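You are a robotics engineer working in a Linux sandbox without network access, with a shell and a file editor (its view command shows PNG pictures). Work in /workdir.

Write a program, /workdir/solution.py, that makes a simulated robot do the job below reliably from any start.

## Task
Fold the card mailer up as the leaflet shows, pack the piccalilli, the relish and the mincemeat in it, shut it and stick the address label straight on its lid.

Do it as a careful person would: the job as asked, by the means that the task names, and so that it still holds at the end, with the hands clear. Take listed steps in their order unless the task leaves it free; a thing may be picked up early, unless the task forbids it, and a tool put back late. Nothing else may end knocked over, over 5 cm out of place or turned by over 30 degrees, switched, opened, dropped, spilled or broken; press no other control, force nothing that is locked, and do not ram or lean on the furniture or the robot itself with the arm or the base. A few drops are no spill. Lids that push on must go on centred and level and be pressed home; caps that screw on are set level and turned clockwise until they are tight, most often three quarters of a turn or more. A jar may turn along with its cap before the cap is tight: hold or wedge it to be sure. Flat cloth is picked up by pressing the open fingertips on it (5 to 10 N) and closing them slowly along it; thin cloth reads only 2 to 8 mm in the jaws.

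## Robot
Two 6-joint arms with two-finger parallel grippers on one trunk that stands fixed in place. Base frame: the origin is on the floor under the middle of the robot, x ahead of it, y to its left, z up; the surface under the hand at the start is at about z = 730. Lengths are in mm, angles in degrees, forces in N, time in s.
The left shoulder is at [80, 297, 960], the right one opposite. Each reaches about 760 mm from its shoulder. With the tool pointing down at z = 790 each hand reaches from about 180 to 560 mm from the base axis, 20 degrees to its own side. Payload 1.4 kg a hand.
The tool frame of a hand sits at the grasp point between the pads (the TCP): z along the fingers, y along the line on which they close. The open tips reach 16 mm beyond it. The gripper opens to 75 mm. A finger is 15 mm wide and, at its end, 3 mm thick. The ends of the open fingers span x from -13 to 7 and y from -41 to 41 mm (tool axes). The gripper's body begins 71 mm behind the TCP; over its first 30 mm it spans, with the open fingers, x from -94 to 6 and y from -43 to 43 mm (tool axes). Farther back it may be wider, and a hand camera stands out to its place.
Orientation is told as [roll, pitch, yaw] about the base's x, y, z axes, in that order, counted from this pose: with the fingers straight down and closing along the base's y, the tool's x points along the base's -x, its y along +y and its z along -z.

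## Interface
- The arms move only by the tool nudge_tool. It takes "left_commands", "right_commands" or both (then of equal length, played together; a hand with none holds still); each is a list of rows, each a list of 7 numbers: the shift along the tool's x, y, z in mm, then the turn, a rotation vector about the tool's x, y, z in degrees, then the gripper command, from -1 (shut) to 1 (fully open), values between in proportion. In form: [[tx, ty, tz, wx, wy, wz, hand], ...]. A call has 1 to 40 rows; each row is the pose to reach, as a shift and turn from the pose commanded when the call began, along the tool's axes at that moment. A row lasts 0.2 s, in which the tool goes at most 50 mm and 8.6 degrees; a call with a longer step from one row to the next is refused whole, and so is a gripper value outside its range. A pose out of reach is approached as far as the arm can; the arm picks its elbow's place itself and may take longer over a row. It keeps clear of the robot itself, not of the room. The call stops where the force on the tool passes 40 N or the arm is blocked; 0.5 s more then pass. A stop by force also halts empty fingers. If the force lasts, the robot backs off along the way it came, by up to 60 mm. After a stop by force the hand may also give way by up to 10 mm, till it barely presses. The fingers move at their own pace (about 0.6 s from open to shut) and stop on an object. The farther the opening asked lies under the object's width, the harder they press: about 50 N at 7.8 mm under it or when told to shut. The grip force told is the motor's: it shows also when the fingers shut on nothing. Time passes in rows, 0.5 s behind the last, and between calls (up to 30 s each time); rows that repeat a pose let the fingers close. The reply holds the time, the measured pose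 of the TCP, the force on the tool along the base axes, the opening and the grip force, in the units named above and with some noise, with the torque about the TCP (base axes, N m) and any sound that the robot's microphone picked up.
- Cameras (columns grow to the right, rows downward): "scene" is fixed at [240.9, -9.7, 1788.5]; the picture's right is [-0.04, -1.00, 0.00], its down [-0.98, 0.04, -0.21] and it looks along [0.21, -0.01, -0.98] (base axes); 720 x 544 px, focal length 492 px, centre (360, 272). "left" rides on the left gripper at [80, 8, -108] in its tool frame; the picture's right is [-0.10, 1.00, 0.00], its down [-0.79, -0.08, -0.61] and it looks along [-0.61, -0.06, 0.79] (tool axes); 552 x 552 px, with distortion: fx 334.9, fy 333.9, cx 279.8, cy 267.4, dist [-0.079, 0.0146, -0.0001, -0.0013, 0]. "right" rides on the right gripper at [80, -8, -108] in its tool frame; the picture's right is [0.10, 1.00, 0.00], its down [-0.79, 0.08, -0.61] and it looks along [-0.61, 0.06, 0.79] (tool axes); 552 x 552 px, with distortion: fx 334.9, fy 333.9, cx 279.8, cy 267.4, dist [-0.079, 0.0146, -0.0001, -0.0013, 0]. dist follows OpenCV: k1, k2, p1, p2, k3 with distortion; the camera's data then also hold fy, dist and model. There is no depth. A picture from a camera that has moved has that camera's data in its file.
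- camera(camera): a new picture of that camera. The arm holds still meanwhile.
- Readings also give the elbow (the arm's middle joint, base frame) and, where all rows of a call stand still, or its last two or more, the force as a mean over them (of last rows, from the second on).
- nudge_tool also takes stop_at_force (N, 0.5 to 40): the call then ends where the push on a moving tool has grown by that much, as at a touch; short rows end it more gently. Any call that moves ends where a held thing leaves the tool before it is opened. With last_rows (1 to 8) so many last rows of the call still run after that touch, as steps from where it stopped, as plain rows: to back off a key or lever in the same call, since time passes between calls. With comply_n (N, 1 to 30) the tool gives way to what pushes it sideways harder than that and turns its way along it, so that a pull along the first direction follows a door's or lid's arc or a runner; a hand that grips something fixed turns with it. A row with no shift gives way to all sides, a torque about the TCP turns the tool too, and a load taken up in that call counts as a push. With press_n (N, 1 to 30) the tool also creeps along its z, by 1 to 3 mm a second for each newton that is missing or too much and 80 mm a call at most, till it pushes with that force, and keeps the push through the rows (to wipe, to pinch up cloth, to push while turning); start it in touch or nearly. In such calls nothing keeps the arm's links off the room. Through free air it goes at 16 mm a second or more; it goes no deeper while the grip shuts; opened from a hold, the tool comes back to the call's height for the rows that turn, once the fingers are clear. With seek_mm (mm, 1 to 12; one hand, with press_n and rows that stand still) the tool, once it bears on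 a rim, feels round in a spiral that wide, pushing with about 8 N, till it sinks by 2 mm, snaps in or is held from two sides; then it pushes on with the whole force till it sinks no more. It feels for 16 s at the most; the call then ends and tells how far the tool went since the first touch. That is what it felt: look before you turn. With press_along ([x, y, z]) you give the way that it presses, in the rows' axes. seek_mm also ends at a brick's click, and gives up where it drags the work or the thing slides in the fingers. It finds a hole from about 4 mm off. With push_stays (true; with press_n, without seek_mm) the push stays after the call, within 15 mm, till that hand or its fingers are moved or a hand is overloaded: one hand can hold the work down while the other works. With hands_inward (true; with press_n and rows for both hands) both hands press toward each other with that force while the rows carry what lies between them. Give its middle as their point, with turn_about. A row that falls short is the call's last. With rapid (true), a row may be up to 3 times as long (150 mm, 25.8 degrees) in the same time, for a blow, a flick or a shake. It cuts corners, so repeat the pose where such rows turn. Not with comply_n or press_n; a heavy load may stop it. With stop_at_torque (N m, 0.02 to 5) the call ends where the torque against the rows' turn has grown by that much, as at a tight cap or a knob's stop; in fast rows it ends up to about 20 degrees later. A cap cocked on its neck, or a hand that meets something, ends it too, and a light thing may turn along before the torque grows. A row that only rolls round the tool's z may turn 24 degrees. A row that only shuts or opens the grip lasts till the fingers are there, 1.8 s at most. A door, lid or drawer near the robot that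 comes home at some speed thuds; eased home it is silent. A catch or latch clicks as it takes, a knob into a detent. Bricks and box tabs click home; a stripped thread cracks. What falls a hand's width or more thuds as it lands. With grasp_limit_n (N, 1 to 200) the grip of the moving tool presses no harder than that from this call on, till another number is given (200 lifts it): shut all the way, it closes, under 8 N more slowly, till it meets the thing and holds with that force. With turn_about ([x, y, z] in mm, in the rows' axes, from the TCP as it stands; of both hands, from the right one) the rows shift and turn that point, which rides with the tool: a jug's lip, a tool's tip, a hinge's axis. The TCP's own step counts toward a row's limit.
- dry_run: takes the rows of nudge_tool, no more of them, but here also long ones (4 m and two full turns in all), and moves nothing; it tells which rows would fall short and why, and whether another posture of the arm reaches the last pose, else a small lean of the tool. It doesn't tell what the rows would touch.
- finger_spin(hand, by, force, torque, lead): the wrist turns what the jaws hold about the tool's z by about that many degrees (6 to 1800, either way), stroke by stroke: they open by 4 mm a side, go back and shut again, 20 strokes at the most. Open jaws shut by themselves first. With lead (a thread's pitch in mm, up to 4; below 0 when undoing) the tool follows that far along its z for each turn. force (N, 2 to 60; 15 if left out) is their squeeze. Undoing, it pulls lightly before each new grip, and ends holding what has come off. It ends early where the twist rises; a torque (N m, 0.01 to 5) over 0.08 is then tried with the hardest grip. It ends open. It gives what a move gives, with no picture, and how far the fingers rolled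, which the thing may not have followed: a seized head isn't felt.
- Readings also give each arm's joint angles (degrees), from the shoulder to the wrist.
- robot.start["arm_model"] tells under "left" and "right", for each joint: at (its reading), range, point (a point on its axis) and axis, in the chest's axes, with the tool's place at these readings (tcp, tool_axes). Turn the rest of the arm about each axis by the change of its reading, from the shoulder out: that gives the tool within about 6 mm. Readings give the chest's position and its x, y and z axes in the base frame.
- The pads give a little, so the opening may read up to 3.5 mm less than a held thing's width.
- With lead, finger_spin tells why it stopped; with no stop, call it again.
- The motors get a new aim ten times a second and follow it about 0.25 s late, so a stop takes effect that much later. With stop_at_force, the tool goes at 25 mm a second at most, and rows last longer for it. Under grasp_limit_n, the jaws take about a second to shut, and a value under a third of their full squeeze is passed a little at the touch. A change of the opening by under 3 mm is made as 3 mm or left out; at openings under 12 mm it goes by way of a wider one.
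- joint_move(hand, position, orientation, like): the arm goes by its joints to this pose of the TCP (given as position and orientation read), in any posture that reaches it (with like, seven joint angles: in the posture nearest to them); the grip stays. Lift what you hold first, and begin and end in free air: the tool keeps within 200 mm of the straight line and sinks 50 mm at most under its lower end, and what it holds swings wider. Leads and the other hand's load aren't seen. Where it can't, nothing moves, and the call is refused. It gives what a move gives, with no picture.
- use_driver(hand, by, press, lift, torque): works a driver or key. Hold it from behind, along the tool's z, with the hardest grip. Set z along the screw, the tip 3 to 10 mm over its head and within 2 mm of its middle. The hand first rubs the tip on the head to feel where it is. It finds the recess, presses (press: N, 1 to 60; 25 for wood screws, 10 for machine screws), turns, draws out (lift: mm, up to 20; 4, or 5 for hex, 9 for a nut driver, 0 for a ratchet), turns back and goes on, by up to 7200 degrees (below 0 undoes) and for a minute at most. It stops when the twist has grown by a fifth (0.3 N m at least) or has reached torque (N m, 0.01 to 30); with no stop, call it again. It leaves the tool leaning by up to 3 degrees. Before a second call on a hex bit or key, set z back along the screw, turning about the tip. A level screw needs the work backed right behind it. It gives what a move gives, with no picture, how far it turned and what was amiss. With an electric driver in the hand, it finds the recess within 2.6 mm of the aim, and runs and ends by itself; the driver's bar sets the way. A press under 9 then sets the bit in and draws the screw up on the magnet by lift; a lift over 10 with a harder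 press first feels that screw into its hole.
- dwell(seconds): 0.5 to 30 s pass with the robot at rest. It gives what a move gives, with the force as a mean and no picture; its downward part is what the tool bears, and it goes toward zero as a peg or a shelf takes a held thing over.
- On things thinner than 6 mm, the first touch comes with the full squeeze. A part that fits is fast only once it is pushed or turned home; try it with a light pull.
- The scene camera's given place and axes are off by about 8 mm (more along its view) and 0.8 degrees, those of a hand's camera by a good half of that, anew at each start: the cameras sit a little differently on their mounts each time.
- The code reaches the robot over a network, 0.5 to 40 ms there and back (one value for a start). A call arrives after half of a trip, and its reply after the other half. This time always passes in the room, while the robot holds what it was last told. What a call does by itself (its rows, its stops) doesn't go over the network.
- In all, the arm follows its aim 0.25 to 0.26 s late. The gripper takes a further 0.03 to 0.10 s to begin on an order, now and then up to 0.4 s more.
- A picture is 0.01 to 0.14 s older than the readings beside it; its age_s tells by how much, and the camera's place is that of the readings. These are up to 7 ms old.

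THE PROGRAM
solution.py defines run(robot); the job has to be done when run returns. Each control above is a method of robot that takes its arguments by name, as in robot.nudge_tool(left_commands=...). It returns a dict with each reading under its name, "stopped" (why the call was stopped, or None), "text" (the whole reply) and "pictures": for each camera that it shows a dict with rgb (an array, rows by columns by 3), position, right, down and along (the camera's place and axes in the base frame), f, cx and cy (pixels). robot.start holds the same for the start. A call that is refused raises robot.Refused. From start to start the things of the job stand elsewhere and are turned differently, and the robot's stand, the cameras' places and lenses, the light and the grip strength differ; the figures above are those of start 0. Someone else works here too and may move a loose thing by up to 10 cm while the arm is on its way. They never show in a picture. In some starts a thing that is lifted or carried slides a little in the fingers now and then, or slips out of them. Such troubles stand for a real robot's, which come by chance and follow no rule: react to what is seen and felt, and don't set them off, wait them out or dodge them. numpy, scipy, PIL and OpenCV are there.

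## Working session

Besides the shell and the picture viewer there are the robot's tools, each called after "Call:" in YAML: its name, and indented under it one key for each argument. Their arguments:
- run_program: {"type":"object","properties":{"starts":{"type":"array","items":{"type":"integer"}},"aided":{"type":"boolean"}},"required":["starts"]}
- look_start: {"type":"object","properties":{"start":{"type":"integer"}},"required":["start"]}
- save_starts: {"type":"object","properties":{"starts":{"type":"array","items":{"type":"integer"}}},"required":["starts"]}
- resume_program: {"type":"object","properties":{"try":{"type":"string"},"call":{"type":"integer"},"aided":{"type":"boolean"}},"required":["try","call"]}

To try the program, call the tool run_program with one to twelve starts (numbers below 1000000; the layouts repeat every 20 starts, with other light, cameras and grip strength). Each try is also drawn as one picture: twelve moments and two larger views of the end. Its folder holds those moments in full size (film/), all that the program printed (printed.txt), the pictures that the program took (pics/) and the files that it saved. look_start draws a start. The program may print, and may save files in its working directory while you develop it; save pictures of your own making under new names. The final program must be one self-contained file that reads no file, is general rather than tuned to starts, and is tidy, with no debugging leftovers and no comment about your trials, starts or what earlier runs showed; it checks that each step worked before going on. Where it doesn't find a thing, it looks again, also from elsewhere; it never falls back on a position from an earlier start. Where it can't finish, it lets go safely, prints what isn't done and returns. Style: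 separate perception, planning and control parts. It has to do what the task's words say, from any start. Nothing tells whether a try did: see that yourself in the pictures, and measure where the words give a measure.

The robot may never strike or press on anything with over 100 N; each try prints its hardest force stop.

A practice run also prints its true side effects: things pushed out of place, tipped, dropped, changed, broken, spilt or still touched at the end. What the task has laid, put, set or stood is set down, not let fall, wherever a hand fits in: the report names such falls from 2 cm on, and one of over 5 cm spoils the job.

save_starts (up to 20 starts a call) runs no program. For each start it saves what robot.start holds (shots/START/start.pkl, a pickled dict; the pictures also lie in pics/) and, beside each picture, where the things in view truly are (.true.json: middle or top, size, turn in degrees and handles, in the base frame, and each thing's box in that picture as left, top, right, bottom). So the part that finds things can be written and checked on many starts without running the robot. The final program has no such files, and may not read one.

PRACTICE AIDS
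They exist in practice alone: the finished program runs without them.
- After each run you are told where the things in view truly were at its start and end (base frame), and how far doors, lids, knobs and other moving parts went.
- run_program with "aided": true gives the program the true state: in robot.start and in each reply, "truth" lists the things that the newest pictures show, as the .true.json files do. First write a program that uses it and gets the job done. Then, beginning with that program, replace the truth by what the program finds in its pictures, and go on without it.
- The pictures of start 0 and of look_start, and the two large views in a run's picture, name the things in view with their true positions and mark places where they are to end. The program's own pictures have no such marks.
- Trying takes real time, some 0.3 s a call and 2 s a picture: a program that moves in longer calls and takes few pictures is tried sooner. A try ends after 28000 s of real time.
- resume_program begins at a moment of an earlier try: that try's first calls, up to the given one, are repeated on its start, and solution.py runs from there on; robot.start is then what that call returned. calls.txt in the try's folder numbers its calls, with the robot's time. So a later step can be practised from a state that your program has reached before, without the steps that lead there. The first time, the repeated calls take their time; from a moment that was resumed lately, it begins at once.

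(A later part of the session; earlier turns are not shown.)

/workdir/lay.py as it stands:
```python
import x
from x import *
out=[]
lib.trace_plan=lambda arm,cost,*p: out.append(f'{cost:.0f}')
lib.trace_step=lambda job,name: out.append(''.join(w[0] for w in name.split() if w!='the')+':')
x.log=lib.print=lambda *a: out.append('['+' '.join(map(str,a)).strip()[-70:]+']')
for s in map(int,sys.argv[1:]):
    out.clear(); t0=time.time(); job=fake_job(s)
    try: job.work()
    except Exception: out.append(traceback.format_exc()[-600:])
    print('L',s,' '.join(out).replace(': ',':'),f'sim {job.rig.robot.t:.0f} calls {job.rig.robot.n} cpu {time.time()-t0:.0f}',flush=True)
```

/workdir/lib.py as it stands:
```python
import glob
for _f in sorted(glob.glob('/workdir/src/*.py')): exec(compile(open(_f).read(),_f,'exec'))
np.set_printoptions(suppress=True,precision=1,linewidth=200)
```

```bash
cd /workdir && ls && wc -l src/*.py && cat all.sh && cat dev_solution.py && cat x.py
```

```text
__pycache__
all.sh
build.py
col.py
dev.py
dev_solution.py
ed.py
fj.py
fm.py
lagck.py
last.sh
lay.py
lg.sh
lib.py
mont.py
ob.py
one.sh
pics
runs
sets.sh
sh.py
shots
solution.py
src
src_080
src_088
src_092
src_098
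st.sh
start0
sw.py
t.py
t2.py
tab.py
tab2.py
v
x.py
   321 src/a_geom.py
   294 src/b_see.py
   223 src/b_see2.py
   160 src/b_see3.py
   268 src/c_ctl.py
   713 src/d_plan.py
   889 src/e_job.py
  2868 total
export OMP_NUM_THREADS=1 OPENBLAS_NUM_THREADS=1; cd /workdir
echo ${@:-0 1 2 3 4 5 6 7 8 9 10 11 12 13 14 15 16 17 18 19} | xargs -n 1 -P 2 python lay.py 2>&1 | sed 's/\[PLATFORM gap right 2\] //g' | cut -c1-420
import sys; sys.path.insert(0,'/workdir')
from x import *
def run(robot):
    HALT.add(('*',5)); finish(start(robot))
# helpers for experiments only
import sys; sys.path.insert(0,'/workdir')
import lib
from lib import *
import pickle, json, builtins, os, time, glob, traceback
QUIET=set(); HALT=set(); REAL=set()
def truth(r):
    return {t['name'].replace('card mailer ','').replace('card mailer','M'):t for t in r.get('truth',[])}
KEYS=['time','_position','_orientation','_ft_force','_moment','_width','_grip_force','_joint','_elbow','chest','joints allow','mean force','stops so far']
def extra(r): return ' | '.join(l for l in r['text'].split('\n') if not any(k in l.split(':')[0] for k in KEYS))
def log(*a):
    if os.getcwd()=='/workdir': return builtins.print(*a,flush=True)
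    with open('log.txt','a') as f: builtins.print(*a,file=f)
def I(v): return ','.join(str(int(round(x))) for x in v)
class Tap:
    """counts calls so that a saved state can be resumed"""
    def __init__(s,robot,n=0): s._r=robot; s.n=n; s.start=robot.start; s.Refused=robot.Refused; s.seen=truth(robot.start); s.fresh={}
    def __getattr__(s,k):
        f=getattr(s._r,k)
        def g(**kw):
            r=f(**kw); s.n+=1; s.seen.update(truth(r)); s.fresh={**s.fresh,**truth(r)} if k=='camera' else truth(r)
            if r.get('stopped') or (k=='nudge_tool' and extra(r)): log('   call',s.n,k,extra(r)[:230])
            return r
        return g
class Fake:
    def __init__(s,n): s.n=n; s.t=0; s.fresh={}
    def camera(s,camera): return {}
    def dwell(s,seconds): s.t+=seconds; s.n+=1
def fake_send(self,commands,**o):
    rows=max(len(c) for c in commands.values()); self.robot.t+=rows*.2+.5; self.robot.n+=1; self.clicks+=1
    for a,c in commands.items():
        g=min(platform_gap(t,a.opening) for t in c)
        if g<3: log('   PLATFORM gap',a.hand,round(g))
        b=self.other(a); g=arms_margin(a,np.array(c),a.opening,Stance(b,b.told[None],b.opening)).min()
        if g<-10: log('   ARMS',a.hand,round(g),self.robot.n)
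        a.told=c[-1]; a.q=a.cal.motor_angles(a.kin.solve(a.wanted),a.lead); a.width=40 if o.get('grasp_limit_n')==30 or (a.opening==0 and a.width==40) else a.opening
    self.reply={**self.reply,'time':round(self.robot.t,1),'truth':[],'stopped':None}
def go_fake(): Rig.send=fake_send; Rig.note=lambda s,r: r; Rig.look=lambda s,a: type("V",(),{"pose":a.pose@a.cal.mount}); lib.find_board=lambda v,p: Block(p,(-130.5,264),(-430,430),(-12,-3)); lib.find_label=lambda v,z: SHUTTING_PLACE
def isfake(job): return isinstance(job.rig.robot,Fake)
def save(job,name):
    if isfake(job): return
    r=job.rig.robot; job.rig.robot=None; job.seen=r.seen; rep=job.rig.reply; job.rig.reply={k:v for k,v in rep.items() if k!='pictures'}
    for a in job.rig.arms.values():
        if a.cal.ends: a.cal.ends[0].rgb=a.cal.ends[0].image=None
    pickle.dump((job,r.n),open(f'at{r.n}.pkl','wb')); job.rig.robot=r; job.rig.reply=rep
def restore(robot,run,call,start='*'):
    job,n=pickle.load(open(glob.glob(f'/workdir/runs/{run:03d}_*start{start}')[0]+f'/at{call}.pkl','rb'))
    job.tries=getattr(job,"tries",Counter()); job.count=Counter()
    for name in re.findall(rf'STEP (.*) #{call} ',open(glob.glob(f'/workdir/runs/{run:03d}_*start{start}')[0]+'/log.txt').read())[-1:]: job.tries[name]-=int(job.tries[name]>0)
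    job.last_roll=getattr(job,'last_roll',None); job.last_step=getattr(job,'last_step',None)
    for a in job.rig.arms.values(): a.casts=getattr(a,'casts',[np.ones(3)])
    if robot is None: job.rig.robot=Fake(n); job.rig.robot.seen=job.seen; go_fake()
    else: job.rig.robot=Tap(robot,n); job.rig.note(robot.start); job.rig.robot.seen={**job.seen,**job.rig.robot.seen}
    return job
def layout(s):
    seen={}
    for f in glob.glob(f'/workdir/shots/{s}/pics/*.true.json'):
        d=json.load(open(f)); seen.update(truth({'truth':d if isinstance(d,list) else d.get('things',d)}))
    return seen
def fake_job(s):
    r=Fake(0); r.start=pickle.load(open(f'/workdir/shots/{s}/start.pkl','rb')); r.seen=layout(s); go_fake()
    job=Job(r); [(a.cal.set(x),a.restart()) for a,x in zip((job.left,job.right),pickle.load(open('/workdir/v/xs.pkl','rb')).get(int(s),[]))]; job.mailer=Mailer(true_place(r.seen)); job.D=np.eye(4); job.park(job.left,job.right); job.explore()
    return job
ab=lambda n:{'lid':'lid','left inner wall':'lin','right inner wall':'rin'}.get(n) or ''.join(w[0] for w in n.split())
def state(T):
    m=T.get('M')
    return (f"M{I(m['centre'])} y{m['yaw']:.0f} t{m['tilt']:.0f} " if m else '')+' '.join(f"{ab(n)}={t:.0f}" for n,t in sorted(true_angles(T).items()) if abs(t)>1.4)
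def at(R,p,pt=(0,0,16)): return pose(R,np.asarray(p,float)-R@np.asarray(pt,float))
def felt(a):
    tool,points,axes=a.kin.chain(a.links)
    J=np.cross(axes,apply(tool,a.tip)-points)/1000
    lag=a.lag; eff=a.STIFFNESS*(lag-a.FRICTION*a.way); s=a.STIFFNESS*a.FRICTION
    return np.linalg.lstsq(J/s[:,None],eff/s,rcond=None)[0]
_last={}
def changes(job):
    out=[]
    for t in state(job.rig.robot.fresh).split():
        k=t.split('=')[0] if '=' in t else t[0]
        if _last.get(k)!=t: out.append(t)
        _last[k]=t
    return ' '.join(out)
def trace(job,a,s=''):
    if isfake(job) or s.strip() in QUIET: return
    log(' ',s,f't={job.rig.reply["time"]:.0f}',a.hand[0],I(apply(inverse(job.mailer.place),a.at)),'m',I(a.miss),'F',I(felt(a)),f'w{a.width:.0f}',changes(job))
def describe(t):
    z=t[:3,2]; lean=float(lean_of(t[:3,:3])); tw=math.degrees(math.atan2(z[1],z[0]))
    R=turn(np.cross(heading(tw),Z),lean).T@t[:3,:3]@TOOL_DOWN if lean>.1 else t[:3,:3]@TOOL_DOWN
    return f"{yaw_of(R):.0f}/{lean:.0f}/{tw if lean>.1 else 0:.0f}"
def trace_plan(arm,cost,*paths):
    log('   plan',arm.hand[0],f'{cost:.0f}',*([] if 'plan' in QUIET else ['|'+describe(p[0])+(' '+describe(p[-1]) if len(p)>1 else '') for p in paths]))
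class Halt(BaseException): pass
T0=time.time()
def trace_step(job,name):
    save(job,name); log('STEP',name,f'#{job.rig.robot.n} t={job.rig.reply["time"]:.0f} real={time.time()-T0:.0f} cpu={time.process_time():.0f}')
    job.count=getattr(job,'count',Counter()); job.count[name]+=1
    if name in HALT or (name,job.count[name]) in HALT or ('*',job.count[name]) in HALT: raise Halt
lib.trace_error=lambda e: isinstance(e,Trouble) or log('CRASH',traceback.format_exc()[-700:])
lib.trace_fit=lambda a: a>.75 or log(' NOTE agreement',round(a,2))
lib.trace,lib.trace_plan,lib.trace_step=trace,trace_plan,trace_step
lib.print=lambda *a: (log('PRINT',*a),os.getcwd()=='/workdir' or builtins.print(*a))
# ---------------------------------------------------------------- truth stand-ins
def true_place(T):
    m=T['M']; ax=[math.degrees(math.atan2(*(np.array(T[n]['axis'][1::-1])*s)))-90 for n,s in(('front wall',1),('back wall',-1)) if n in T and 'axis' in T[n]]
    return flat_pose(*m['centre'][:2],np.mean(ax) if ax else m['yaw']+90,CARD_Z)
def true_angles(T):
    A={n:t['now'] for n,t in T.items() if n in PANELS and 'now' in t}
    R=true_place(T)[:3,:3] if 'M' in T else np.eye(3)
    for s,k in SIDES.items():
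        for e,g in (('front',-1),('back',1)):
            if f'{s} {e} ear' in A: a=k*np.array(T[f'{s} {e} ear']['axis'])@R; A.setdefault(e+' wall',math.degrees(math.atan2(g*a[2],a[0])))
    for s,k in SIDES.items():
        if s+' lid wing' in A and 'back wall' in A: a=k*np.array(T[s+' lid wing']['axis'])@R; A.setdefault('lid',(math.degrees(math.atan2(a[2],a[0]))+60)%360-60-A['back wall'])
    return A
def true_jar(job,n):
    t=job.rig.robot.seen[n]; return pose(None,apply(job.D,vec(*t['centre'])-19*Z))
def true_label(job):
    t=job.rig.robot.seen['address label']; return job.D@flat_pose(*t['centre'][:2],t['yaw']+90,t['centre'][2])
def keep(job,kind,views,**more):
    if isfake(job): return
    r=job.rig.robot; vs=[{**{k:v for k,v in w.__dict__.items() if k in('f','centre','dist','given','pose','hand','width')},'png':cv2.imencode('.png',w.rgb,[cv2.IMWRITE_PNG_COMPRESSION,1])[1]} for w in views]
    pickle.dump(dict(views=vs,mailer=job.mailer,fresh=r.fresh,seen=dict(r.seen),D=getattr(job,'D',None),jars=dict(job.jars),label=job.label,board=job.board,hands={h:(a.pose,a.width) for h,a in job.rig.arms.items()},**more),open(f'{kind}{r.n:04d}.pkl','wb'))
def _label(job,views):
    job.label=true_label(job); job.feeder=Block(job.label,(-8,113),(-60,58),(-75,0)); return True
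def _jar(job,views,name,**k):
    if name not in job.jars and name not in job.mailer.contents: job.jars[name]=true_jar(job,name)
    if name in job.jars and well_packed(name,inverse(job.mailer.place)@job.jars[name]): job.mailer=job.mailer.filled({**job.mailer.contents,name:JAR_SLOTS[name]}); del job.jars[name]
    return 0
def _mailer(job,views,before):
    if isfake(job):
        if any(is_locked(job.mailer,s) for s in SIDES): job.mailer=job.mailer.bent({'front wall':90,'back wall':90})
        return True
    T=job.rig.robot.fresh
    job.mailer=job.mailer.moved(job.D@true_place(T) if 'M' in T else job.mailer.place).bent(true_angles(T))
def _wrap(kind,standin,after=None):
    real=getattr(Job,'see_'+kind,None)
    def f(job,views,*a,**k):
        if isfake(job): return standin(job,views,*a,**k)
        if k.get('worst')!=5: keep(job,kind,views,args=a[:1])
        job.out=out=real(job,views,*a,**k)
        if after: after(job,*a[:1],**k)
        return out
    setattr(Job,'see_'+kind,f)
def _after_mailer(job,*a):
    T=job.rig.robot.fresh; m=job.mailer; err=''
    if True:
        A=true_angles(T); bad={n:t for n,t in A.items() if abs(t-m.angles[n])>12 and 'top' not in n and 'inner' not in n}
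        err=' '.join(f"{ab(n)}~{m.angles[n]:.0f}" for n in PANELS if (abs(A[n]-m.angles[n])>4 if n in A else abs(m.angles[n]-a[0].angles[n])>4))
        if 'M' in T:
            e=untwist(inverse(job.D@true_place(T))@m.place)[[0,1,5]]; err='| err '+I(e)+' '+err
            if (np.abs(e).max()>5 or bad) and 'fix' in REAL: err+=' VISIONFAIL'; _mailer(job,None,None)
        else: err=I([*m.place[:2,3],yaw_of(m.place)])+' '+err
    log(' SEE',f'#{job.rig.robot.n}',state(T),err)
def _after_jar(job,n,worst=np.inf,**k):
    t=job.rig.robot.seen.get(n); j=job.jars.get(n); c=job.mailer.contents.get(n)
    p=j[:3,3] if j is not None else job.mailer.point('base',*c,0) if c is not None else 0*Z
    e=p-true_jar(job,n)[:3,3] if t else 0*Z
    if worst!=5 or (np.abs(e).max()>10 and _last.get(n)!=I(e)): _last[n]=I(e); log(' JAR',f'#{job.rig.robot.n}',n[:4],'in '+I(c) if c is not None else I(p),'LYING'*int(j is not None and j[2,2]<.9),f'fit {job.out:.0f}','err',I(e),'tilt '+str(t['tilt']) if t and t['tilt']>2 else '')
def _after_label(job,*a):
    t=job.rig.robot.seen.get('address label')
    if t and job.label is not None: log(' LABEL',job.out,'err',I(untwist(inverse(true_label(job))@job.label)[[0,1,2,5]]),t['tilt'])
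_wrap('label',_label,_after_label); _wrap('jar',_jar,_after_jar); _wrap('mailer',_mailer,_after_mailer); _wrap('held_label',lambda *a:None)
lib.trace_note=lambda *a: log(' NOTE',*a)
def start(robot):
    job=Job(Tap(robot)); job.survey(); T=job.rig.robot.seen
    if T: job.D=job.mailer.place@inverse(true_place(T)); log('frame',I(apply(job.D,job.mailer.place[:3,3])-job.mailer.place[:3,3]),f'{yaw_of(job.D):.1f}')
    log('sightings',[len(a.cal.sightings) for a in job.rig.arms.values()],[a.cal.ends is not None for a in job.rig.arms.values()])
    job.explore(); return job
def finish(job):
    try: job.work(); job.withdraw()
    except Halt: log('HALT')
    except Exception: log('CRASH',traceback.format_exc()[-700:])
    T=job.rig.robot.seen; save(job,'end')
    log('END',f'#{job.rig.robot.n} t={job.rig.reply["time"]:.0f} real={time.time()-T0:.0f}',[n for n,_ in job.steps()][:1],*([] if isfake(job) or not T else [state(T),[(I(T[n]['centre']),T[n]['yaw'],T[n]['tilt']) for n in JARS+('address label',)]]))
def why(job,a,t,turns=None,n=6):
    turns=ANY_WAY if turns is None else turns
    c=t.liking(turns) if t.liking else np.zeros(len(turns)); ok=np.isfinite(c); tools=touching(turns,t)[ok]
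    q=a.kin.solve(tools); sl=a.cal.slack(q); room=Room([t.mailer],job.things()); cloud=room.cloud; f,r=margins(a,tools,t.width,room)
    print(t.point,'liked',ok.sum(),'reach',(sl>4).sum(),'room',((sl>4)&(r>-8)).sum())
    for i in np.argsort(-np.minimum(2*(sl-4),r+8))[:n]:
        T=tools[i:i+1]; b=a.kin.forearm(T)
        print('  ',describe(tools[i]),'slack',round(sl[i]),q[i].round(0),'fing',round(f[i]),'rest',round(r[i]),'plat',round(platform_gap(tools[i],t.width)),'platball',round((PLATFORM.distance(b)-Kinematics.RADII).min()),'body',hand_gaps(T,t.width,cloud)[1].round(0),'ball',ball_gaps(b,cloud).round(0))
```

```bash
cd /workdir && cat src/c_ctl.py
```

```text
# ======================================================================
# Control
# ======================================================================

class Trouble(Exception):
    """A step that could not be done."""


class Arm:
    """One arm: turns wanted true poses into commands that allow for its errors and its joints' friction."""

    FRICTION = vec(0.38, 0.87, 0.9, 0.76, 0.7, 0.55)
    STIFFNESS = np.radians([80, 80, 80, 10, 10, 10])

    def __init__(self, hand, start):
        self.hand = hand
        self.side = 1 if hand == "left" else -1
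        chest = pose(np.array(start["chest axes"]).T, start["chest position"])
        self.kin = Kinematics(start["arm_model"][hand], chest)
        self.note(start)
        self.cal = Calibration(self.kin, inverse(self.read) @ View(start["pictures"][hand]).given)
        self.casts = [colour_cast(start["pictures"][hand]["rgb"])]
        self.opening = 75.0
        self.tip = vec(0, 0, 16)
        self.bias = vec(0, -0.05, -0.22, -0.05, 0, 0)
        self.unsure = False
        self.restart()

    def note(self, reply):
        h = self.hand
        axes = Rotation.from_euler("xyz", reply[h + "_orientation"], degrees=True).as_matrix() @ TOOL_DOWN
        self.read = pose(axes, reply[h + "_position"])
        self.q = self.kin.solve(self.read)
        self.width = reply[h + "_width"]
        self.force = np.array(reply[h + "_ft_force"])

    def restart(self):
        """Goes on from where the arm stands."""
        self.told, self.way, self.trim = self.read, np.zeros(6), np.zeros(6)
        self.wanted, self.push = self.pose, np.zeros(3)

    @property
    def lag(self):
        return self.kin.solve(self.told) - self.q - self.bias

    @property
    def lead(self):
        return np.tanh(self.lag / 0.3)

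    @property
    def links(self):
        effort = self.STIFFNESS * (self.lag - np.clip(self.lag, -self.FRICTION, self.FRICTION))
        return self.cal.link_angles(self.q, self.lead) - self.cal.GIVE * effort

    @property
    def pose(self):
        return self.kin.forward(self.links)

    @property
    def at(self):
        return apply(self.pose, self.tip)

    def effort(self, links, push):
        """The joints' torques with which the fingertip exerts this force."""
        tool, points, axes = self.kin.chain(links)
        tip = tool[..., :3, :3] @ self.tip + tool[..., :3, 3]
        return np.sum(axes * np.cross(tip[..., None, :] - points, push), -1) / 1000

    def straining(self, tools, push):
        """These poses, and those toward which the arm strains while it exerts a force there."""
        links = self.kin.solve(tools)
        return np.array([tools, self.kin.forward(links + self.effort(links, push) / self.STIFFNESS)])

    def within_reach(self, tool):
        """The links' angles for a pose, tilted a little about the fingertip where the wrist cannot bend so far."""
        links = self.kin.solve(tool)
        axis, tip = self.kin.chain(links)[2][3] * np.sign(links[3]), pose(None, apply(tool, self.tip))
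        for tilt in range(11):
            links = self.kin.solve(tip @ pose(turn(axis, -tilt), 0 * Z) @ inverse(tip) @ tool)
            if self.kin.slack(self.cal.motor_angles(links, 0)) > 1:
                return links
        raise Trouble(f"the {self.hand} hand cannot reach {np.round(tool[:3, 3])}")

    def command(self, tool, push):
        links = self.within_reach(tool)
        self.way = np.clip(self.way + (links - self.kin.solve(self.wanted)) / 0.1, -1, 1)
        self.wanted, self.push = tool, push
        effort = self.effort(links, push)
        lag = self.FRICTION * self.way + effort / self.STIFFNESS
        motors = self.cal.motor_angles(links, np.tanh(lag / 0.3)) + self.cal.GIVE * effort
        told = self.kin.forward(motors + lag + self.bias + self.trim)
        leeway = max(np.linalg.norm(push) - 6, 0) / 2
        return shifted(told, np.clip(15 - platform_gap(told, self.opening), 0, leeway) * X)

    def insist(self):
        """Adds to the coming commands what the joints lack under a load."""
        limit = vec(3, 3, 3, 10, 10, 5)
        self.trim = np.clip(self.trim + self.kin.solve(self.wanted) - self.links, -limit, limit)

    @property
    def miss(self):
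        """How far the fingertip is from where it should be."""
        return self.at - apply(self.wanted, self.tip)

    def correct(self):
        """Alters the next command so that each joint makes up what it lacks."""
        lack = self.kin.solve(self.wanted) - self.links
        along = (lack * self.way > 0) & (np.abs(self.way) > 0.9)
        fix = np.abs(lack) > vec(0.06, 0.06, 0.08, 0.12, 0.15, 0.3)
        self.trim = np.clip(np.where(fix, np.where(along, self.trim + lack, 0), self.trim), -0.8, 0.8)
        self.way = np.where(fix, np.sign(lack), self.way)


def straight(start, poses, step=30.0, swing=6.0):
    out = []
    for goal in poses:
        gap = untwist(inverse(start) @ goal)
        count = int(max(np.linalg.norm(gap[:3]) / step, np.linalg.norm(gap[3:]) / swing)) + 1
        out += [blend(start, goal, (i + 1) / count) for i in range(count)]
        start = goal
    return out


def by_joints(arm, start, goal):
    a, b = arm.kin.solve(start), arm.kin.solve(goal)
    count = int(np.abs(b - a).max() / 4) + 1
    return straight(start, [arm.kin.forward(a + (b - a) * (i + 1) / count) for i in range(count)], 35.0, 7.0)


class Rig:
    """Both arms and the cameras."""

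    def __init__(self, robot):
        self.robot = robot
        self.arms = {hand: Arm(hand, robot.start) for hand in HANDS}
        self.left, self.right = self.arms["left"], self.arms["right"]
        self.reply, self.clicks, self.stops = robot.start, 0, {}

    def other(self, arm):
        return self.right if arm is self.left else self.left

    def note(self, reply):
        self.reply = reply
        self.clicks += "click" in reply["text"]
        for arm in self.arms.values():
            arm.note(reply)
        return reply

    def look(self, arm):
        picture = self.robot.camera(camera=arm.hand)["pictures"][arm.hand]
        arm.casts.append(colour_cast(picture["rgb"]))
        view = View(picture, np.mean(arm.casts[:30], 0))
        view.pose = arm.pose @ arm.cal.mount
        return view

    def look_at_scene(self):
        return View(self.robot.camera(camera="scene")["pictures"]["scene"])

    def last_stop(self, arm):
        """Where the hand was when a call last ended early since it gripped, else where it is."""
        return self.stops.get(arm, arm.pose)[:3, 3]

    def send(self, commands, **options):
        """Runs lists of commanded poses, one for each arm, row by row together; tells the row that failed, if any."""
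        count = max(len(c) for c in commands.values())
        for first in range(0, count, 40):
            rows = {}
            for arm, poses in commands.items():
                part = [poses[min(i, len(poses) - 1)] for i in range(first, min(first + 40, count))]
                rows[arm.hand + "_commands"] = [[*map(float, untwist(inverse(arm.told) @ t)), float(arm.opening / 37.5 - 1)]
                                                for t in part]
                arm.told = part[-1]
            reply = self.note(self.robot.nudge_tool(**rows, **options))
            if reply["stopped"] or "out of reach" in reply["text"]:
                for arm in self.arms.values() if reply["stopped"] else commands:
                    arm.restart()
                    arm.unsure, self.stops[arm] = True, arm.pose
                row = re.search(r"row (\d+)", reply["text"])
                return first + (int(row[1]) - 1 if row else 0)
        return None

    def anchor(self, arm):
        """After a call that ended early, gives the arm a command that is known again."""
        here = arm.read
        angles = Rotation.from_matrix(here[:3, :3] @ TOOL_DOWN).as_euler("xyz", degrees=True)
        try:
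            self.note(self.robot.joint_move(hand=arm.hand, position=here[:3, 3].tolist(), orientation=angles.tolist(),
                                            like=[float(q) for q in self.reply[arm.hand + "_joint angles"]]))
        except self.robot.Refused:
            return
        arm.told, arm.unsure = here, False

    def play(self, paths, pushes=None, rest=2, tries=3, **options):
        """Moves arms along lists of true poses, together; pushes lists the force to exert at each."""
        for arm in paths:
            if arm.unsure:
                self.anchor(arm)
        before = {arm: (arm.wanted, arm.way, arm.push) for arm in self.arms.values()}
        pushes = {**{arm: np.zeros((len(path), 3)) for arm, path in paths.items()}, **(pushes or {})}
        try:
            commands = {arm: [arm.command(*aim) for aim in zip(path, pushes[arm])] for arm, path in paths.items()}
        except Trouble:
            for arm, state in before.items():
                arm.wanted, arm.way, arm.push = state
            raise
        count = max(len(c) for c in commands.values())
        even, sources = {arm: [] for arm in commands}, []
        last = {arm: arm.told for arm in commands}
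        for i in range(count + rest):
            goals = {arm: c[min(i, len(c) - 1)] for arm, c in commands.items()}
            split = max(len(straight(last[arm], [goals[arm]], 48.0, 8.4)) for arm in goals)
            for arm in goals:
                even[arm] += [blend(last[arm], goals[arm], (k + 1) / split) for k in range(split)]
            sources += [i] * split
            last = goals
        failed = self.send(even, **options)
        if failed is None or not self.reply["stopped"]:
            return failed is None
        for arm in set(before) - set(paths) if tries > 1 else ():
            self.play({arm: [before[arm][0]]}, {arm: [before[arm][2]]}, tries=1)
        left = [{arm: rows[min(sources[failed], len(rows) - 1):] for arm, rows in d.items()} for d in (paths, pushes)]
        return tries > 1 and self.play(*left, rest, tries - 1, **options)

    def move(self, arm, *poses, step=25.0, swing=6.0, width=None, push=(0, 0, 0), **options):
        arm.opening = arm.opening if width is None else width
        path = straight(arm.wanted, poses, step, swing)
        path += path[-1:] * (int(np.linalg.norm(arm.push - push) / 3) + 1 - len(path))
        return self.play({arm: path}, {arm: np.linspace(arm.push, push, len(path) + 1)[1:]}, **options)

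    def drive(self, arm, tools, pushes, step=12.0, swing=6.0, **options):
        """Moves the fingertip through poses, exerting a force at each."""
        path, forces = [], []
        for before, tool, old, push in zip([arm.wanted] + list(tools), tools, [arm.push] + list(pushes), pushes):
            gap = untwist(inverse(before) @ tool)
            far = np.linalg.norm(apply(tool, arm.tip) - apply(before, arm.tip))
            count = int(max(far / step, np.linalg.norm(gap[3:]) / swing, np.linalg.norm(push - old) / 3)) + 1
            ends = [t @ pose(None, arm.tip) for t in (before, tool)]
            path += [blend(*ends, (i + 1) / count) @ pose(None, -arm.tip) for i in range(count)]
            forces += list(np.linspace(old, push, count + 1)[1:])
        return self.play({arm: path}, {arm: forces}, **{"rest": 1, **options})

    def travel(self, arm, goal):
        return self.play({arm: by_joints(arm, arm.wanted, goal)})

    def settle(self, arm, within=0.8):
        """Brings a free hand closer to the pose wanted."""
        for _ in range(3):
            if np.linalg.norm(arm.pose[:3, 3] - arm.wanted[:3, 3]) < within:
                break
            arm.correct()
            self.play({arm: [arm.wanted]})
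        arm.trim = arm.trim * 0.5

    def creep(self, arm, tools):
        """Goes through poses that lie in a line, making up at each what the hand lacked at the one before."""
        for tool in tools:
            self.move(arm, tool, step=10, rest=1)
            if abs(arm.miss[2]) > 9:
                return False
            arm.insist()
        return True

    def grip(self, arm, width, rows=3, **options):
        arm.opening = width
        self.stops.pop(arm, None)
        self.send({arm: [arm.told] * rows}, **options)
```

```bash
cd /workdir && sed -n 1,450p src/e_job.py
```

```text
# ======================================================================
# The job
# ======================================================================

class Bench:
    """What is known of the things on the table, and the looks and moves that all steps share."""

    def __init__(self, robot):
        self.rig = Rig(robot)
        self.left, self.right = self.rig.left, self.rig.right
        self.mailer = self.board = self.feeder = self.label = self.grip_offset = self.carried = None
        self.last_step = self.last_roll = None
        self.jars, self.idle, self.tries = {}, {self.left, self.right}, Counter()

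    # ------------------------------------------------------------------ looking

    def park(self, *arms):
        self.rig.play({arm: by_joints(arm, arm.wanted, park_pose(arm)) for arm in arms})

    def spot_blank(self):
        """Roughly where the flat blank lies, by the fixed camera or else by those of the hands."""
        def search(view):
            return find_blank(view, CARD_Z, (370, -50), 280, np.arange(-30, 30.1, 2))

        found = [search(self.rig.look_at_scene())]
        for arm in (self.left, self.right):
            if max(score for _, score in found) < 0.35:
                self.rig.travel(arm, viewpoint(vec(400, -50, CARD_Z), 420, -60 * arm.side, 55))
                found.append(search(self.rig.look(arm)))
                self.park(arm)
        blank, score = max(found, key=lambda f: f[1])
        trace_note("blank", [f[1] for f in found])
        if score < 0.15:
            raise Trouble("the flat mailer is nowhere to be seen")
        return blank

    def sight_blank(self, arm, blank):
        """Takes pictures of the blank from many sides for the hand's calibration."""
        views = []
        arm.cal.forget()
        arm.wanted = arm.pose
        for tool in survey_poses(arm, blank):
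            self.rig.travel(arm, tool)
            views.append(self.rig.look(arm))
            arm.cal.add(views[-1], arm.q, arm.lead, blank)
        ends = [finger_tip(views, arm.cal.given_mount, end) for end in Calibration.FINGER_ENDS]
        if all(end is not None for end in ends):
            arm.cal.ends = (views[0], np.array(ends))
        self.park(arm)

    def survey(self):
        """Finds the blank, and learns from it where the hands and their cameras truly are."""
        arms = (self.left, self.right)
        self.park(*arms)
        for _ in range(3):
            blank = self.spot_blank()
            for arm in arms:
                self.sight_blank(arm, blank)
            if not all(arm.cal.sightings for arm in arms):
                continue
            blank = calibrate([arm.cal for arm in arms], blank)
            for arm in arms:
                arm.wanted = arm.pose
            trace_note("agreeing", [arm.cal.agreeing(blank) for arm in arms])
            if all(arm.cal.agreeing(blank) >= 9 for arm in arms):
                self.mailer = Mailer(blank)
                return
        raise Trouble("the pictures of the flat mailer do not agree")

    def look_down(self, arm, aim, distance, headings=range(-90, 91, 15)):
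        self.go(arm, view_from_above(arm, aim, distance, self.room(), headings), 75)
        self.idle.add(arm)
        return self.rig.look(arm)

    def look_round(self, spots):
        return [self.look_down(self.nearer_arm(spot), spot, 400) for spot in spots]

    def look_everywhere(self):
        return self.look_round(apply(self.board.frame, [(x, y, 0) for y in (-400, -180, 400, 200, 0) for x in (-120, 150)]))

    def explore(self):
        """Finds the board, the label and the jars."""
        views = self.look_round([self.mailer.point("base", x, y, 0) for y in (-320, 320) for x in (0, 190)])
        self.board = find_board(views, self.mailer.place)
        if not (self.see_label(views) or self.see_label(self.look_everywhere())):
            raise Trouble("the label is nowhere to be seen")
        for name in JARS:
            self.see_jar(views, name)
        for name in set(JARS) - set(self.jars):
            self.locate(name)

    def see_label(self, views):
        label = find_label(views, FEEDER_Z)
        if label is not None:
            self.label, self.feeder = label, Block(label, (-8, 113), (-60, 58), (BOARD_Z - FEEDER_Z, 0))
        return label is not None

    def see_jar(self, views, name, fallen=False, worst=np.inf, beyond=0.0):
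        """Notes where a jar is, and whether it is packed there, if the pictures show it well enough and beyond this
        distance from where it was; returns the misfit."""
        jar, misfit = find_jar(views, name, self.board, self.feeder, self.mailer, fallen)
        if misfit < worst and not (beyond and np.linalg.norm((jar - self.jars[name])[:3, 3]) < beyond):
            within = inverse(self.mailer.place) @ jar
            contents = {other: spot for other, spot in self.mailer.contents.items() if other != name}
            self.jars[name] = jar
            if all(is_locked(self.mailer, side) for side in SIDES) and well_packed(name, within):
                contents[name] = within[:2, 3]
                del self.jars[name]
            self.mailer = self.mailer.filled(contents)
        return misfit

    def locate(self, name):
        """Looks for a jar where it was last seen, else everywhere; and from two more sides if it does not stand plainly."""
        def close_look(*headings):
            place = apply(self.jars[name], JAR_GRIP)
            return self.look_down(self.nearer_arm(place), place, 300, *headings)

        views = [close_look()] if name in self.jars else []
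        misfit = self.see_jar(views, name)
        if misfit == np.inf and self.see_jar(self.look_everywhere(), name) == np.inf:
            raise Trouble(f"the {name} is nowhere to be seen")
        if misfit > 8 and name in self.jars:
            self.see_jar(views + [close_look(range(-120, -29, 15)), close_look(range(15, 121, 15))], name, fallen=True)

    def watch(self, arms):
        """Pictures of the mailer from these hands."""
        goals = {arm: watch_pose(arm, self.mailer) for arm in arms}
        for arm in sorted(goals, key=lambda arm: -self.elbow_room(arm, goals[arm])):
            if np.linalg.norm(untwist(inverse(arm.wanted) @ goals[arm])) > 25:
                self.go(arm, goals[arm], 75)
            self.idle.add(arm)
        return [self.rig.look(arm) for arm in arms]

    def observe(self, expected=None, arms=None):
        """Sees how the mailer lies, and whether its creases have the angles expected."""
        before = self.mailer.moved(flat_pose(*self.mailer.place[:2, 3], yaw_of(self.mailer.place), CARD_Z))
        self.mailer = before.bent(expected or {})
        for _ in range(3):
            views = self.watch(arms or (self.left, self.right))
            if self.see_mailer(views, before):
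                break
        else:
            raise Trouble("the mailer cannot be made out")
        for name in list(self.jars):
            self.see_jar(views, name, worst=5, beyond=50)

    def see_mailer(self, views, before):
        fit = MailerFit(views, self.board)
        found = fit.find([self.mailer, before.moved(self.mailer.place)])
        plain = fit.agreement(found) > 0.6
        trace_fit(fit.agreement(found))
        self.mailer = found if plain else self.mailer.moved(found.place)
        return plain

    # ------------------------------------------------------------------ moving and holding

    def things(self):
        """Points on the loose jars, the label's feeder and the leaflet behind the board."""
        points = [apply(jar, JAR_POINTS) for jar in self.jars.values()] + [np.zeros((0, 3))]
        if self.board is not None:
            foot = self.board.frame @ pose(turn(Y, 30), (self.board.half[0] + 26) * X)
            points.append(Block(foot, (0, 10), (-230, 230), (0, 290)).edges(20))
        if self.feeder is not None:
            points.append(self.feeder.edges(12))
        return np.vstack(points)

    def room(self):
        return Room([self.mailer], self.things())

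    def nearer_arm(self, point):
        return self.left if point[1] > -60 else self.right

    def stance(self, arm):
        return Stance(arm, arm.straining(arm.wanted, arm.push), arm.opening)

    def elbow_room(self, arm, *tools):
        return arms_margin(arm, np.array(tools), 75.0, self.stance(self.rig.other(arm))).min()

    def make_room(self, arm, *tools):
        """Stows the other arm if it stands idle in the way."""
        if self.rig.other(arm) in self.idle and self.elbow_room(arm, *tools) < 12:
            self.stow(self.rig.other(arm))

    def go(self, arm, goal, width, load=0.0):
        """Moves a hand through free air; a load is the radius of what it holds."""
        goal = off_platform(goal, width, 18)
        self.idle.discard(arm)
        self.make_room(arm, goal)
        for _ in range(3):
            path = plan_route(arm, goal, width, self.room(), self.stance(self.rig.other(arm)), load)
            arm.opening, arm.trim = arm.opening if load else width, np.zeros(6)
            if self.rig.play({arm: path}, rest=1) or np.linalg.norm(untwist(inverse(arm.wanted) @ goal)) < 12:
                arm.unsure |= np.linalg.norm(arm.lag / arm.FRICTION) > 5.5
                return
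            self.rig.move(arm, shifted(arm.wanted, vec(12, 8 * arm.side, 12)))
        raise Trouble(f"the {arm.hand} hand is held up on its way")

    def stow(self, arm):
        self.go(arm, park_pose(arm), arm.opening)
        self.idle.add(arm)

    def stroke(self, arm, touches, turns=ANY_WAY, **ways):
        return Stroke(arm, touches, turns, self.things(), **ways)

    def plan_hold(self, strokes, holds):
        """The pose of the hand that holds the mailer down, and the poses of the other hand's strokes beside it."""
        holder = self.rig.other(strokes[0].arm)
        holder.tip = fingertip(0, 0)
        room = Room([touch.mailer for stroke in strokes for touch in stroke.touches], self.things())
        best = (np.inf, None, None)
        for hold, cost in holding_poses(holder, holds, room):
            if cost < best[0]:
                stance = Stance(holder, holder.straining(hold, -holds.force * Z), holds.width)
                paths, costs = zip(*(stroke.best(stance) for stroke in strokes))
                best = min(best, (cost + sum(costs), hold, paths), key=lambda plan: plan[0])
        if best[1] is None:
            raise Trouble("there is no room for both hands at the mailer")
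        trace_plan(holder, best[0], [best[1]], *best[2])
        return best[1:]

    def hold(self, arm, tool, force, width=0.0):
        arm.tip = fingertip(0, 0)
        self.go(arm, shifted(tool, 22 * Z), width)
        self.rig.drive(arm, [shifted(tool, 4 * Z), tool, tool], [0 * Z, -Z, -force * Z])
        trace(self, arm, "hold")

    def let_go(self, arm, away=25 * Z):
        arm.trim = np.zeros(6)
        self.rig.drive(arm, [arm.wanted, shifted(arm.wanted, away)], [0 * Z, 0 * Z], rest=0)

    def reach(self, arm, touches, tools, step=12.0):
        """Moves a finger through these touches."""
        arm.tip, arm.opening = fingertip(touches[-1].width, touches[-1].finger, touches[-1].depth), touches[-1].width
        self.rig.drive(arm, tools, [t.push for t in touches], step)

    def sweep(self, arm, touches, tools, step=9.0):
        """Pushes a panel through these touches, as hard as it takes to keep to the way."""
        for touch, tool in zip(touches, tools):
            self.reach(arm, [touch], [tool], step)
            trace(self, arm, " s")
            if np.linalg.norm(arm.miss) > 2:
                arm.insist()

    def set_crease(self, arm, seconds):
        """Holds a fold for a while, so that it springs back less."""
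        self.rig.drive(arm, [arm.wanted], [arm.push])
        self.rig.note(self.rig.robot.dwell(seconds=seconds))
        trace(self, arm, "set")

    def back_off(self, arm, tools, step=18.0):
        """Leaves the work through these poses, shunning the platform; upward, if that way is barred."""
        arm.trim = np.zeros(6)
        tools = [off_platform(tool, arm.opening, 24) for tool in tools]
        if not self.rig.drive(arm, tools, np.zeros((len(tools), 3)), step, rest=0):
            self.rig.move(arm, shifted(arm.wanted, vec(10, 0, max(tools[-1][2, 3] - arm.wanted[2, 3], 10))))

    def release(self, arm, width, back):
        """Opens the fingers, wider than what they hold in any case, and draws them back."""
        self.rig.grip(arm, min(max(width, round(arm.width) + 14), 75), rows=1, grasp_limit_n=200)
        self.back_off(arm, [drawn_back(arm.wanted, back / 2), drawn_back(arm.wanted, back)])

    # ------------------------------------------------------------------ moving the mailer

    def push_blank(self):
        """Pushes the flat blank away by its front edge, with the open fingertips lightly on the board."""
        mailer = self.mailer
        arm, by = self.nearer_arm(mailer.place[:3, 3]), (NEAREST_X + 10 - mailer.place[0, 3]) * X
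        arm.tip = vec(-8, 0, 16)
        tools = np.array([mailer.place @ pose(axes, vec(-114, 0, -THICK) - axes @ arm.tip)
                          for axes in postures([0], range(0, 51, 5), [180])])
        tool = tools[(strain(arm, tools, 70.0, self.room()) + 0.1 * lean_of(tools[:, :3, :3])).argmin()]
        trace_plan(arm, strain(arm, tools, 70.0, self.room()).min(), [tool])
        self.go(arm, shifted(tool, vec(8, 0, 18)), 70)
        self.rig.drive(arm, [shifted(tool, 8 * Z), tool, shifted(tool, by + 10 * X)], [0 * Z, -3 * Z, 2 * X - 3 * Z], 6, rest=3)
        trace(self, arm, "pushed")
        self.let_go(arm, vec(-8, 0, 3))
        self.let_go(arm)
        self.mailer = mailer.moved(shifted(mailer.place, by))
        self.observe()

    def take_wall(self, arm, tool):
        """Grips a wall; the front wall comes upright thereby."""
        mailer = self.mailer
        arm.tip = fingertip(0, 0)
        astride = shifted(tool, mailer.direction("base", -X) * 24 * math.cos(math.radians(mailer.angles["front wall"])))
        self.go(arm, drawn_back(astride, 55), 28 if mailer.contents else 56)
        self.rig.drive(arm, [astride], [0 * Z])
        self.rig.move(arm, tool, width=20, step=4)
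        self.rig.grip(arm, 0, grasp_limit_n=32)
        along = unit(np.cross(Z, tool[:3, 1]))
        self.mailer, self.grip_offset = mailer.bent({"front wall": 90}), along * (arm.miss @ along)
        trace(self, arm, "took")

    def drift(self, holder):
        """How far the mailer has gone from its place with the hand that grips it."""
        return (holder.miss - self.grip_offset) * (1, 1, 0)

    def carry(self, arm, place, force=0.0):
        """Moves the mailer, which this hand holds, to a place."""
        tool = place @ inverse(self.mailer.place) @ arm.wanted
        self.make_room(arm, tool)
        self.rig.drive(arm, [tool], [-force * Z], step=8, swing=2)
        self.mailer = self.mailer.moved(place)
        trace(self, arm, "carry")

    def grips(self, arm, there, walls, force):
        """Ways of holding the mailer by a wall at a new place, priced for taking it where it is."""
        holds = by_walls(there, arm.hand, walls, force)
        here = self.mailer.place @ inverse(there.place) @ holds.tools
        return holds._replace(prices=holds.prices + strain(arm, here, holds.width, Room([there.moved(self.mailer.place)], self.things())))

    def bring(self, holder, there, strokes, walls, force):
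        """Takes the mailer by a wall to where these strokes are to be made; returns the poses for them."""
        hold, paths = self.plan_hold(strokes, self.grips(holder, there, walls, force))
        self.take_wall(holder, self.mailer.place @ inverse(there.place) @ hold)
        self.carry(holder, there.place)
        return paths

    def put_down(self, arm):
        """Lets go of a wall, once the hand no longer strains against it."""
        drift, arm.trim = self.drift(arm), np.zeros(6)
        self.rig.move(arm, shifted(arm.wanted, drift))
        self.mailer = self.mailer.moved(shifted(self.mailer.place, drift))
        self.release(arm, 28, 55)

    def draw_mailer(self, place):
        """Draws the mailer by a wall to a place that suits the arms."""
        there = self.mailer.bent({"front wall": 90}).moved(place)
        arm = self.nearer_arm(self.mailer.place[:3, 3])
        walls = ["front", "side"] if is_locked(there, arm.hand) else ["front"]
        for hold, cost in holding_poses(arm, self.grips(arm, there, walls, 0), Room([there], self.things()), 1):
            trace_plan(arm, cost, [hold])
            self.take_wall(arm, self.mailer.place @ inverse(there.place) @ hold)
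            self.carry(arm, there.place)
            arm.insist()
            self.carry(arm, there.place)
            self.put_down(arm)
        self.observe()


class Job(Bench):
    """The steps of the job. Each ends with a look at what it has done."""

    # ------------------------------------------------------------------ folding the tray

    def raise_front_edge(self):
        """Pinches the flat front wall between its edge and the floor, and rolls the hand to lift the edge."""
        rig, arm, place = self.rig, self.right, self.mailer.place
        y = 35 if place[1, 3] < -70 else -35
        dip = 1.5 * ((self.tries["raise the front edge"] - 1) % 4)

        def tool(roll, x, z):
            axes = turn(Y, roll - dip) @ tool_axes(90)
            return place @ pose(axes, vec(x, y, z) - axes @ arm.tip)

        arm.tip = fingertip(75, -1)
        self.make_room(arm, tool(26, -37, 0))
        self.go(arm, tool(-2.5, -33, 25), 75)
        rig.move(arm, tool(-2.5, -33, 7), step=8)
        rig.settle(arm)
        rig.drive(arm, [tool(-2.5, -33, 0), tool(-3, -33, 0)], [0 * Z, -14 * Z], step=3)
        arm.tip = fingertip(67, -1)
        rig.move(arm, tool(-3, -35, 0), width=67, push=-26 * Z)
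        arm.tip = fingertip(65, -1)
        rig.move(arm, tool(-3, -37, 0), width=52, push=-26 * Z, grasp_limit_n=17, rest=5)
        trace(self, arm, "pinched")
        arm.tip = fingertip(arm.width, -1)
        rig.drive(arm, [tool(26, -37, 0)], [-26 * Z], swing=2)
        trace(self, arm, "rolled")
        rig.move(arm, tool(26, -35, 0), width=75, push=-14 * Z, grasp_limit_n=200)
        self.back_off(arm, [tool(26, -35, 0), tool(18, -35, 30)])
        self.observe({"front wall": 10})

    def raise_lid(self):
        """One hand presses the raised front edge down, which tips the lid up; the other goes under the lid."""
        arm, holder, mailer = self.right, self.left, self.mailer
        low, high = (tipped(mailer, angle).bent({"front wall": angle}) for angle in (5, mailer.angles["front wall"]))
        touches = [lid_touch(low, -1, 10, 0, (28, 3)), lid_touch(low, -1, 12, 0, (0, 3))]
        touches += back_wall_stroke(mailer, -1, (15, 30, 48, 66, 88))
        hold, (tools,) = self.plan_hold([self.stroke(arm, touches, turning=30)],
                                        pressing(mailer, "base", (-15, 5, 25), (0, 25, 50), 24))
        press, _ = holding_poses(holder, pressing(high, "front wall", (-90,), (30,), 8), Room([high], self.things()), 1)[0]
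        self.go(arm, shifted(tools[0], 12 * Z), 60)
        self.hold(holder, press, 8)
        self.reach(arm, touches[:2], tools[:2], 8)
        trace(self, arm, "under")
        self.let_go(holder)
        self.mailer = tipped(mailer, 5)
        self.hold(holder, hold, 24)
        self.mailer = mailer
        self.reach(arm, touches[2:], tools[2:])
        trace(self, arm, "raised")
        self.back_off(arm, tools[-2:2:-1] + [drawn_back(tools[3], 50)])
        self.let_go(holder)
        self.observe({"back wall": 45})

    def fold_front_wall(self):
        arm, holder, mailer = self.right, self.left, self.mailer
        touches = front_wall_stroke(mailer, -42, 1, 141)
        turns = gripping(mailer.direction("base", X), -Z, range(-32, 33, 8), (-5, -9))
        hold, (tools,) = self.plan_hold([self.stroke(arm, touches, turns, upright=0.008, turning=10)],
                                        pressing(mailer, "base", (12, 20), (25, 40, 55), 28))
        self.go(arm, shifted(tools[0], 25 * Z), 70)
        self.hold(holder, hold, 28)
        self.reach(arm, touches[:1], tools[:1], 8)
        self.reach(arm, touches[1:2], tools[1:2], 6)
        self.reach(arm, touches[2:6], tools[2:6], 6)
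        self.sweep(arm, touches[6:], tools[6:], 6)
        self.set_crease(arm, 10)
        self.back_off(arm, tools[-2:5:-1] + [shifted(tools[6], 40 * Z)])
        self.let_go(holder)
        self.observe({"front wall": 80})

    def fold_back_wall(self):
        arm, holder, mailer = self.right, self.left, self.mailer
        lifting = back_wall_stroke(mailer, -1, np.linspace(mailer.angles["back wall"] - 14, 125, 7))
        pushing = lid_push(mailer.bent({"back wall": 64}), (120, -62), min(151 + 3 * self.tries["fold the back wall"], 160))
        hold, (first, second) = self.plan_hold([self.stroke(arm, touches, turning=30) for touches in (lifting, pushing)],
                                               pressing(mailer, "left outer wall", (-20, 0), (160, 180), 28))
        self.go(arm, drawn_back(first[0], 50), 60)
        self.hold(holder, hold, 28)
        self.reach(arm, lifting[:4], first[:4])
        self.sweep(arm, lifting[4:], first[4:], 12)
        self.set_crease(arm, 4)
        self.back_off(arm, first[-2:1:-1] + [drawn_back(first[2], 55)])
        trace(self, arm, "off")
        self.mailer = pushing[0].mailer
        self.go(arm, drawn_back(second[0], 40), 0)
        self.reach(arm, pushing[:1], second[:1])
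        self.sweep(arm, pushing[1:-1], second[1:-1])
        arm.trim = np.zeros(6)
        for force in (8, 11, 14, *range(16, 24)):
            self.reach(arm, [pushing[-1]._replace(push=force * unit(pushing[-1].into - Z))], second[-1:])
            trace(self, arm, "deep")
            if arm.miss @ pushing[-1].into > 0:
                break
        self.back_off(arm, second[-2::-1] + [drawn_back(second[0], 40)])
        self.let_go(holder)
        self.observe({"back wall": 90, "left back ear": -18, "right back ear": -18})

    def open_ears(self, side):
        """The ears that stand out so far that the side wall would catch them; a back ear has to lie well in."""
        least = {"front": 60, "back": 83 if self.tries[f"fold the {side} ears"] < 4 else 60}
        flat = self.mailer.angles[side + " outer wall"] < 22
        return [end for end in least if flat and self.mailer.angles[f"{side} {end} ear"] < least[end]]

    def fold_ears(self, side):
        arm = self.rig.arms[side]
```

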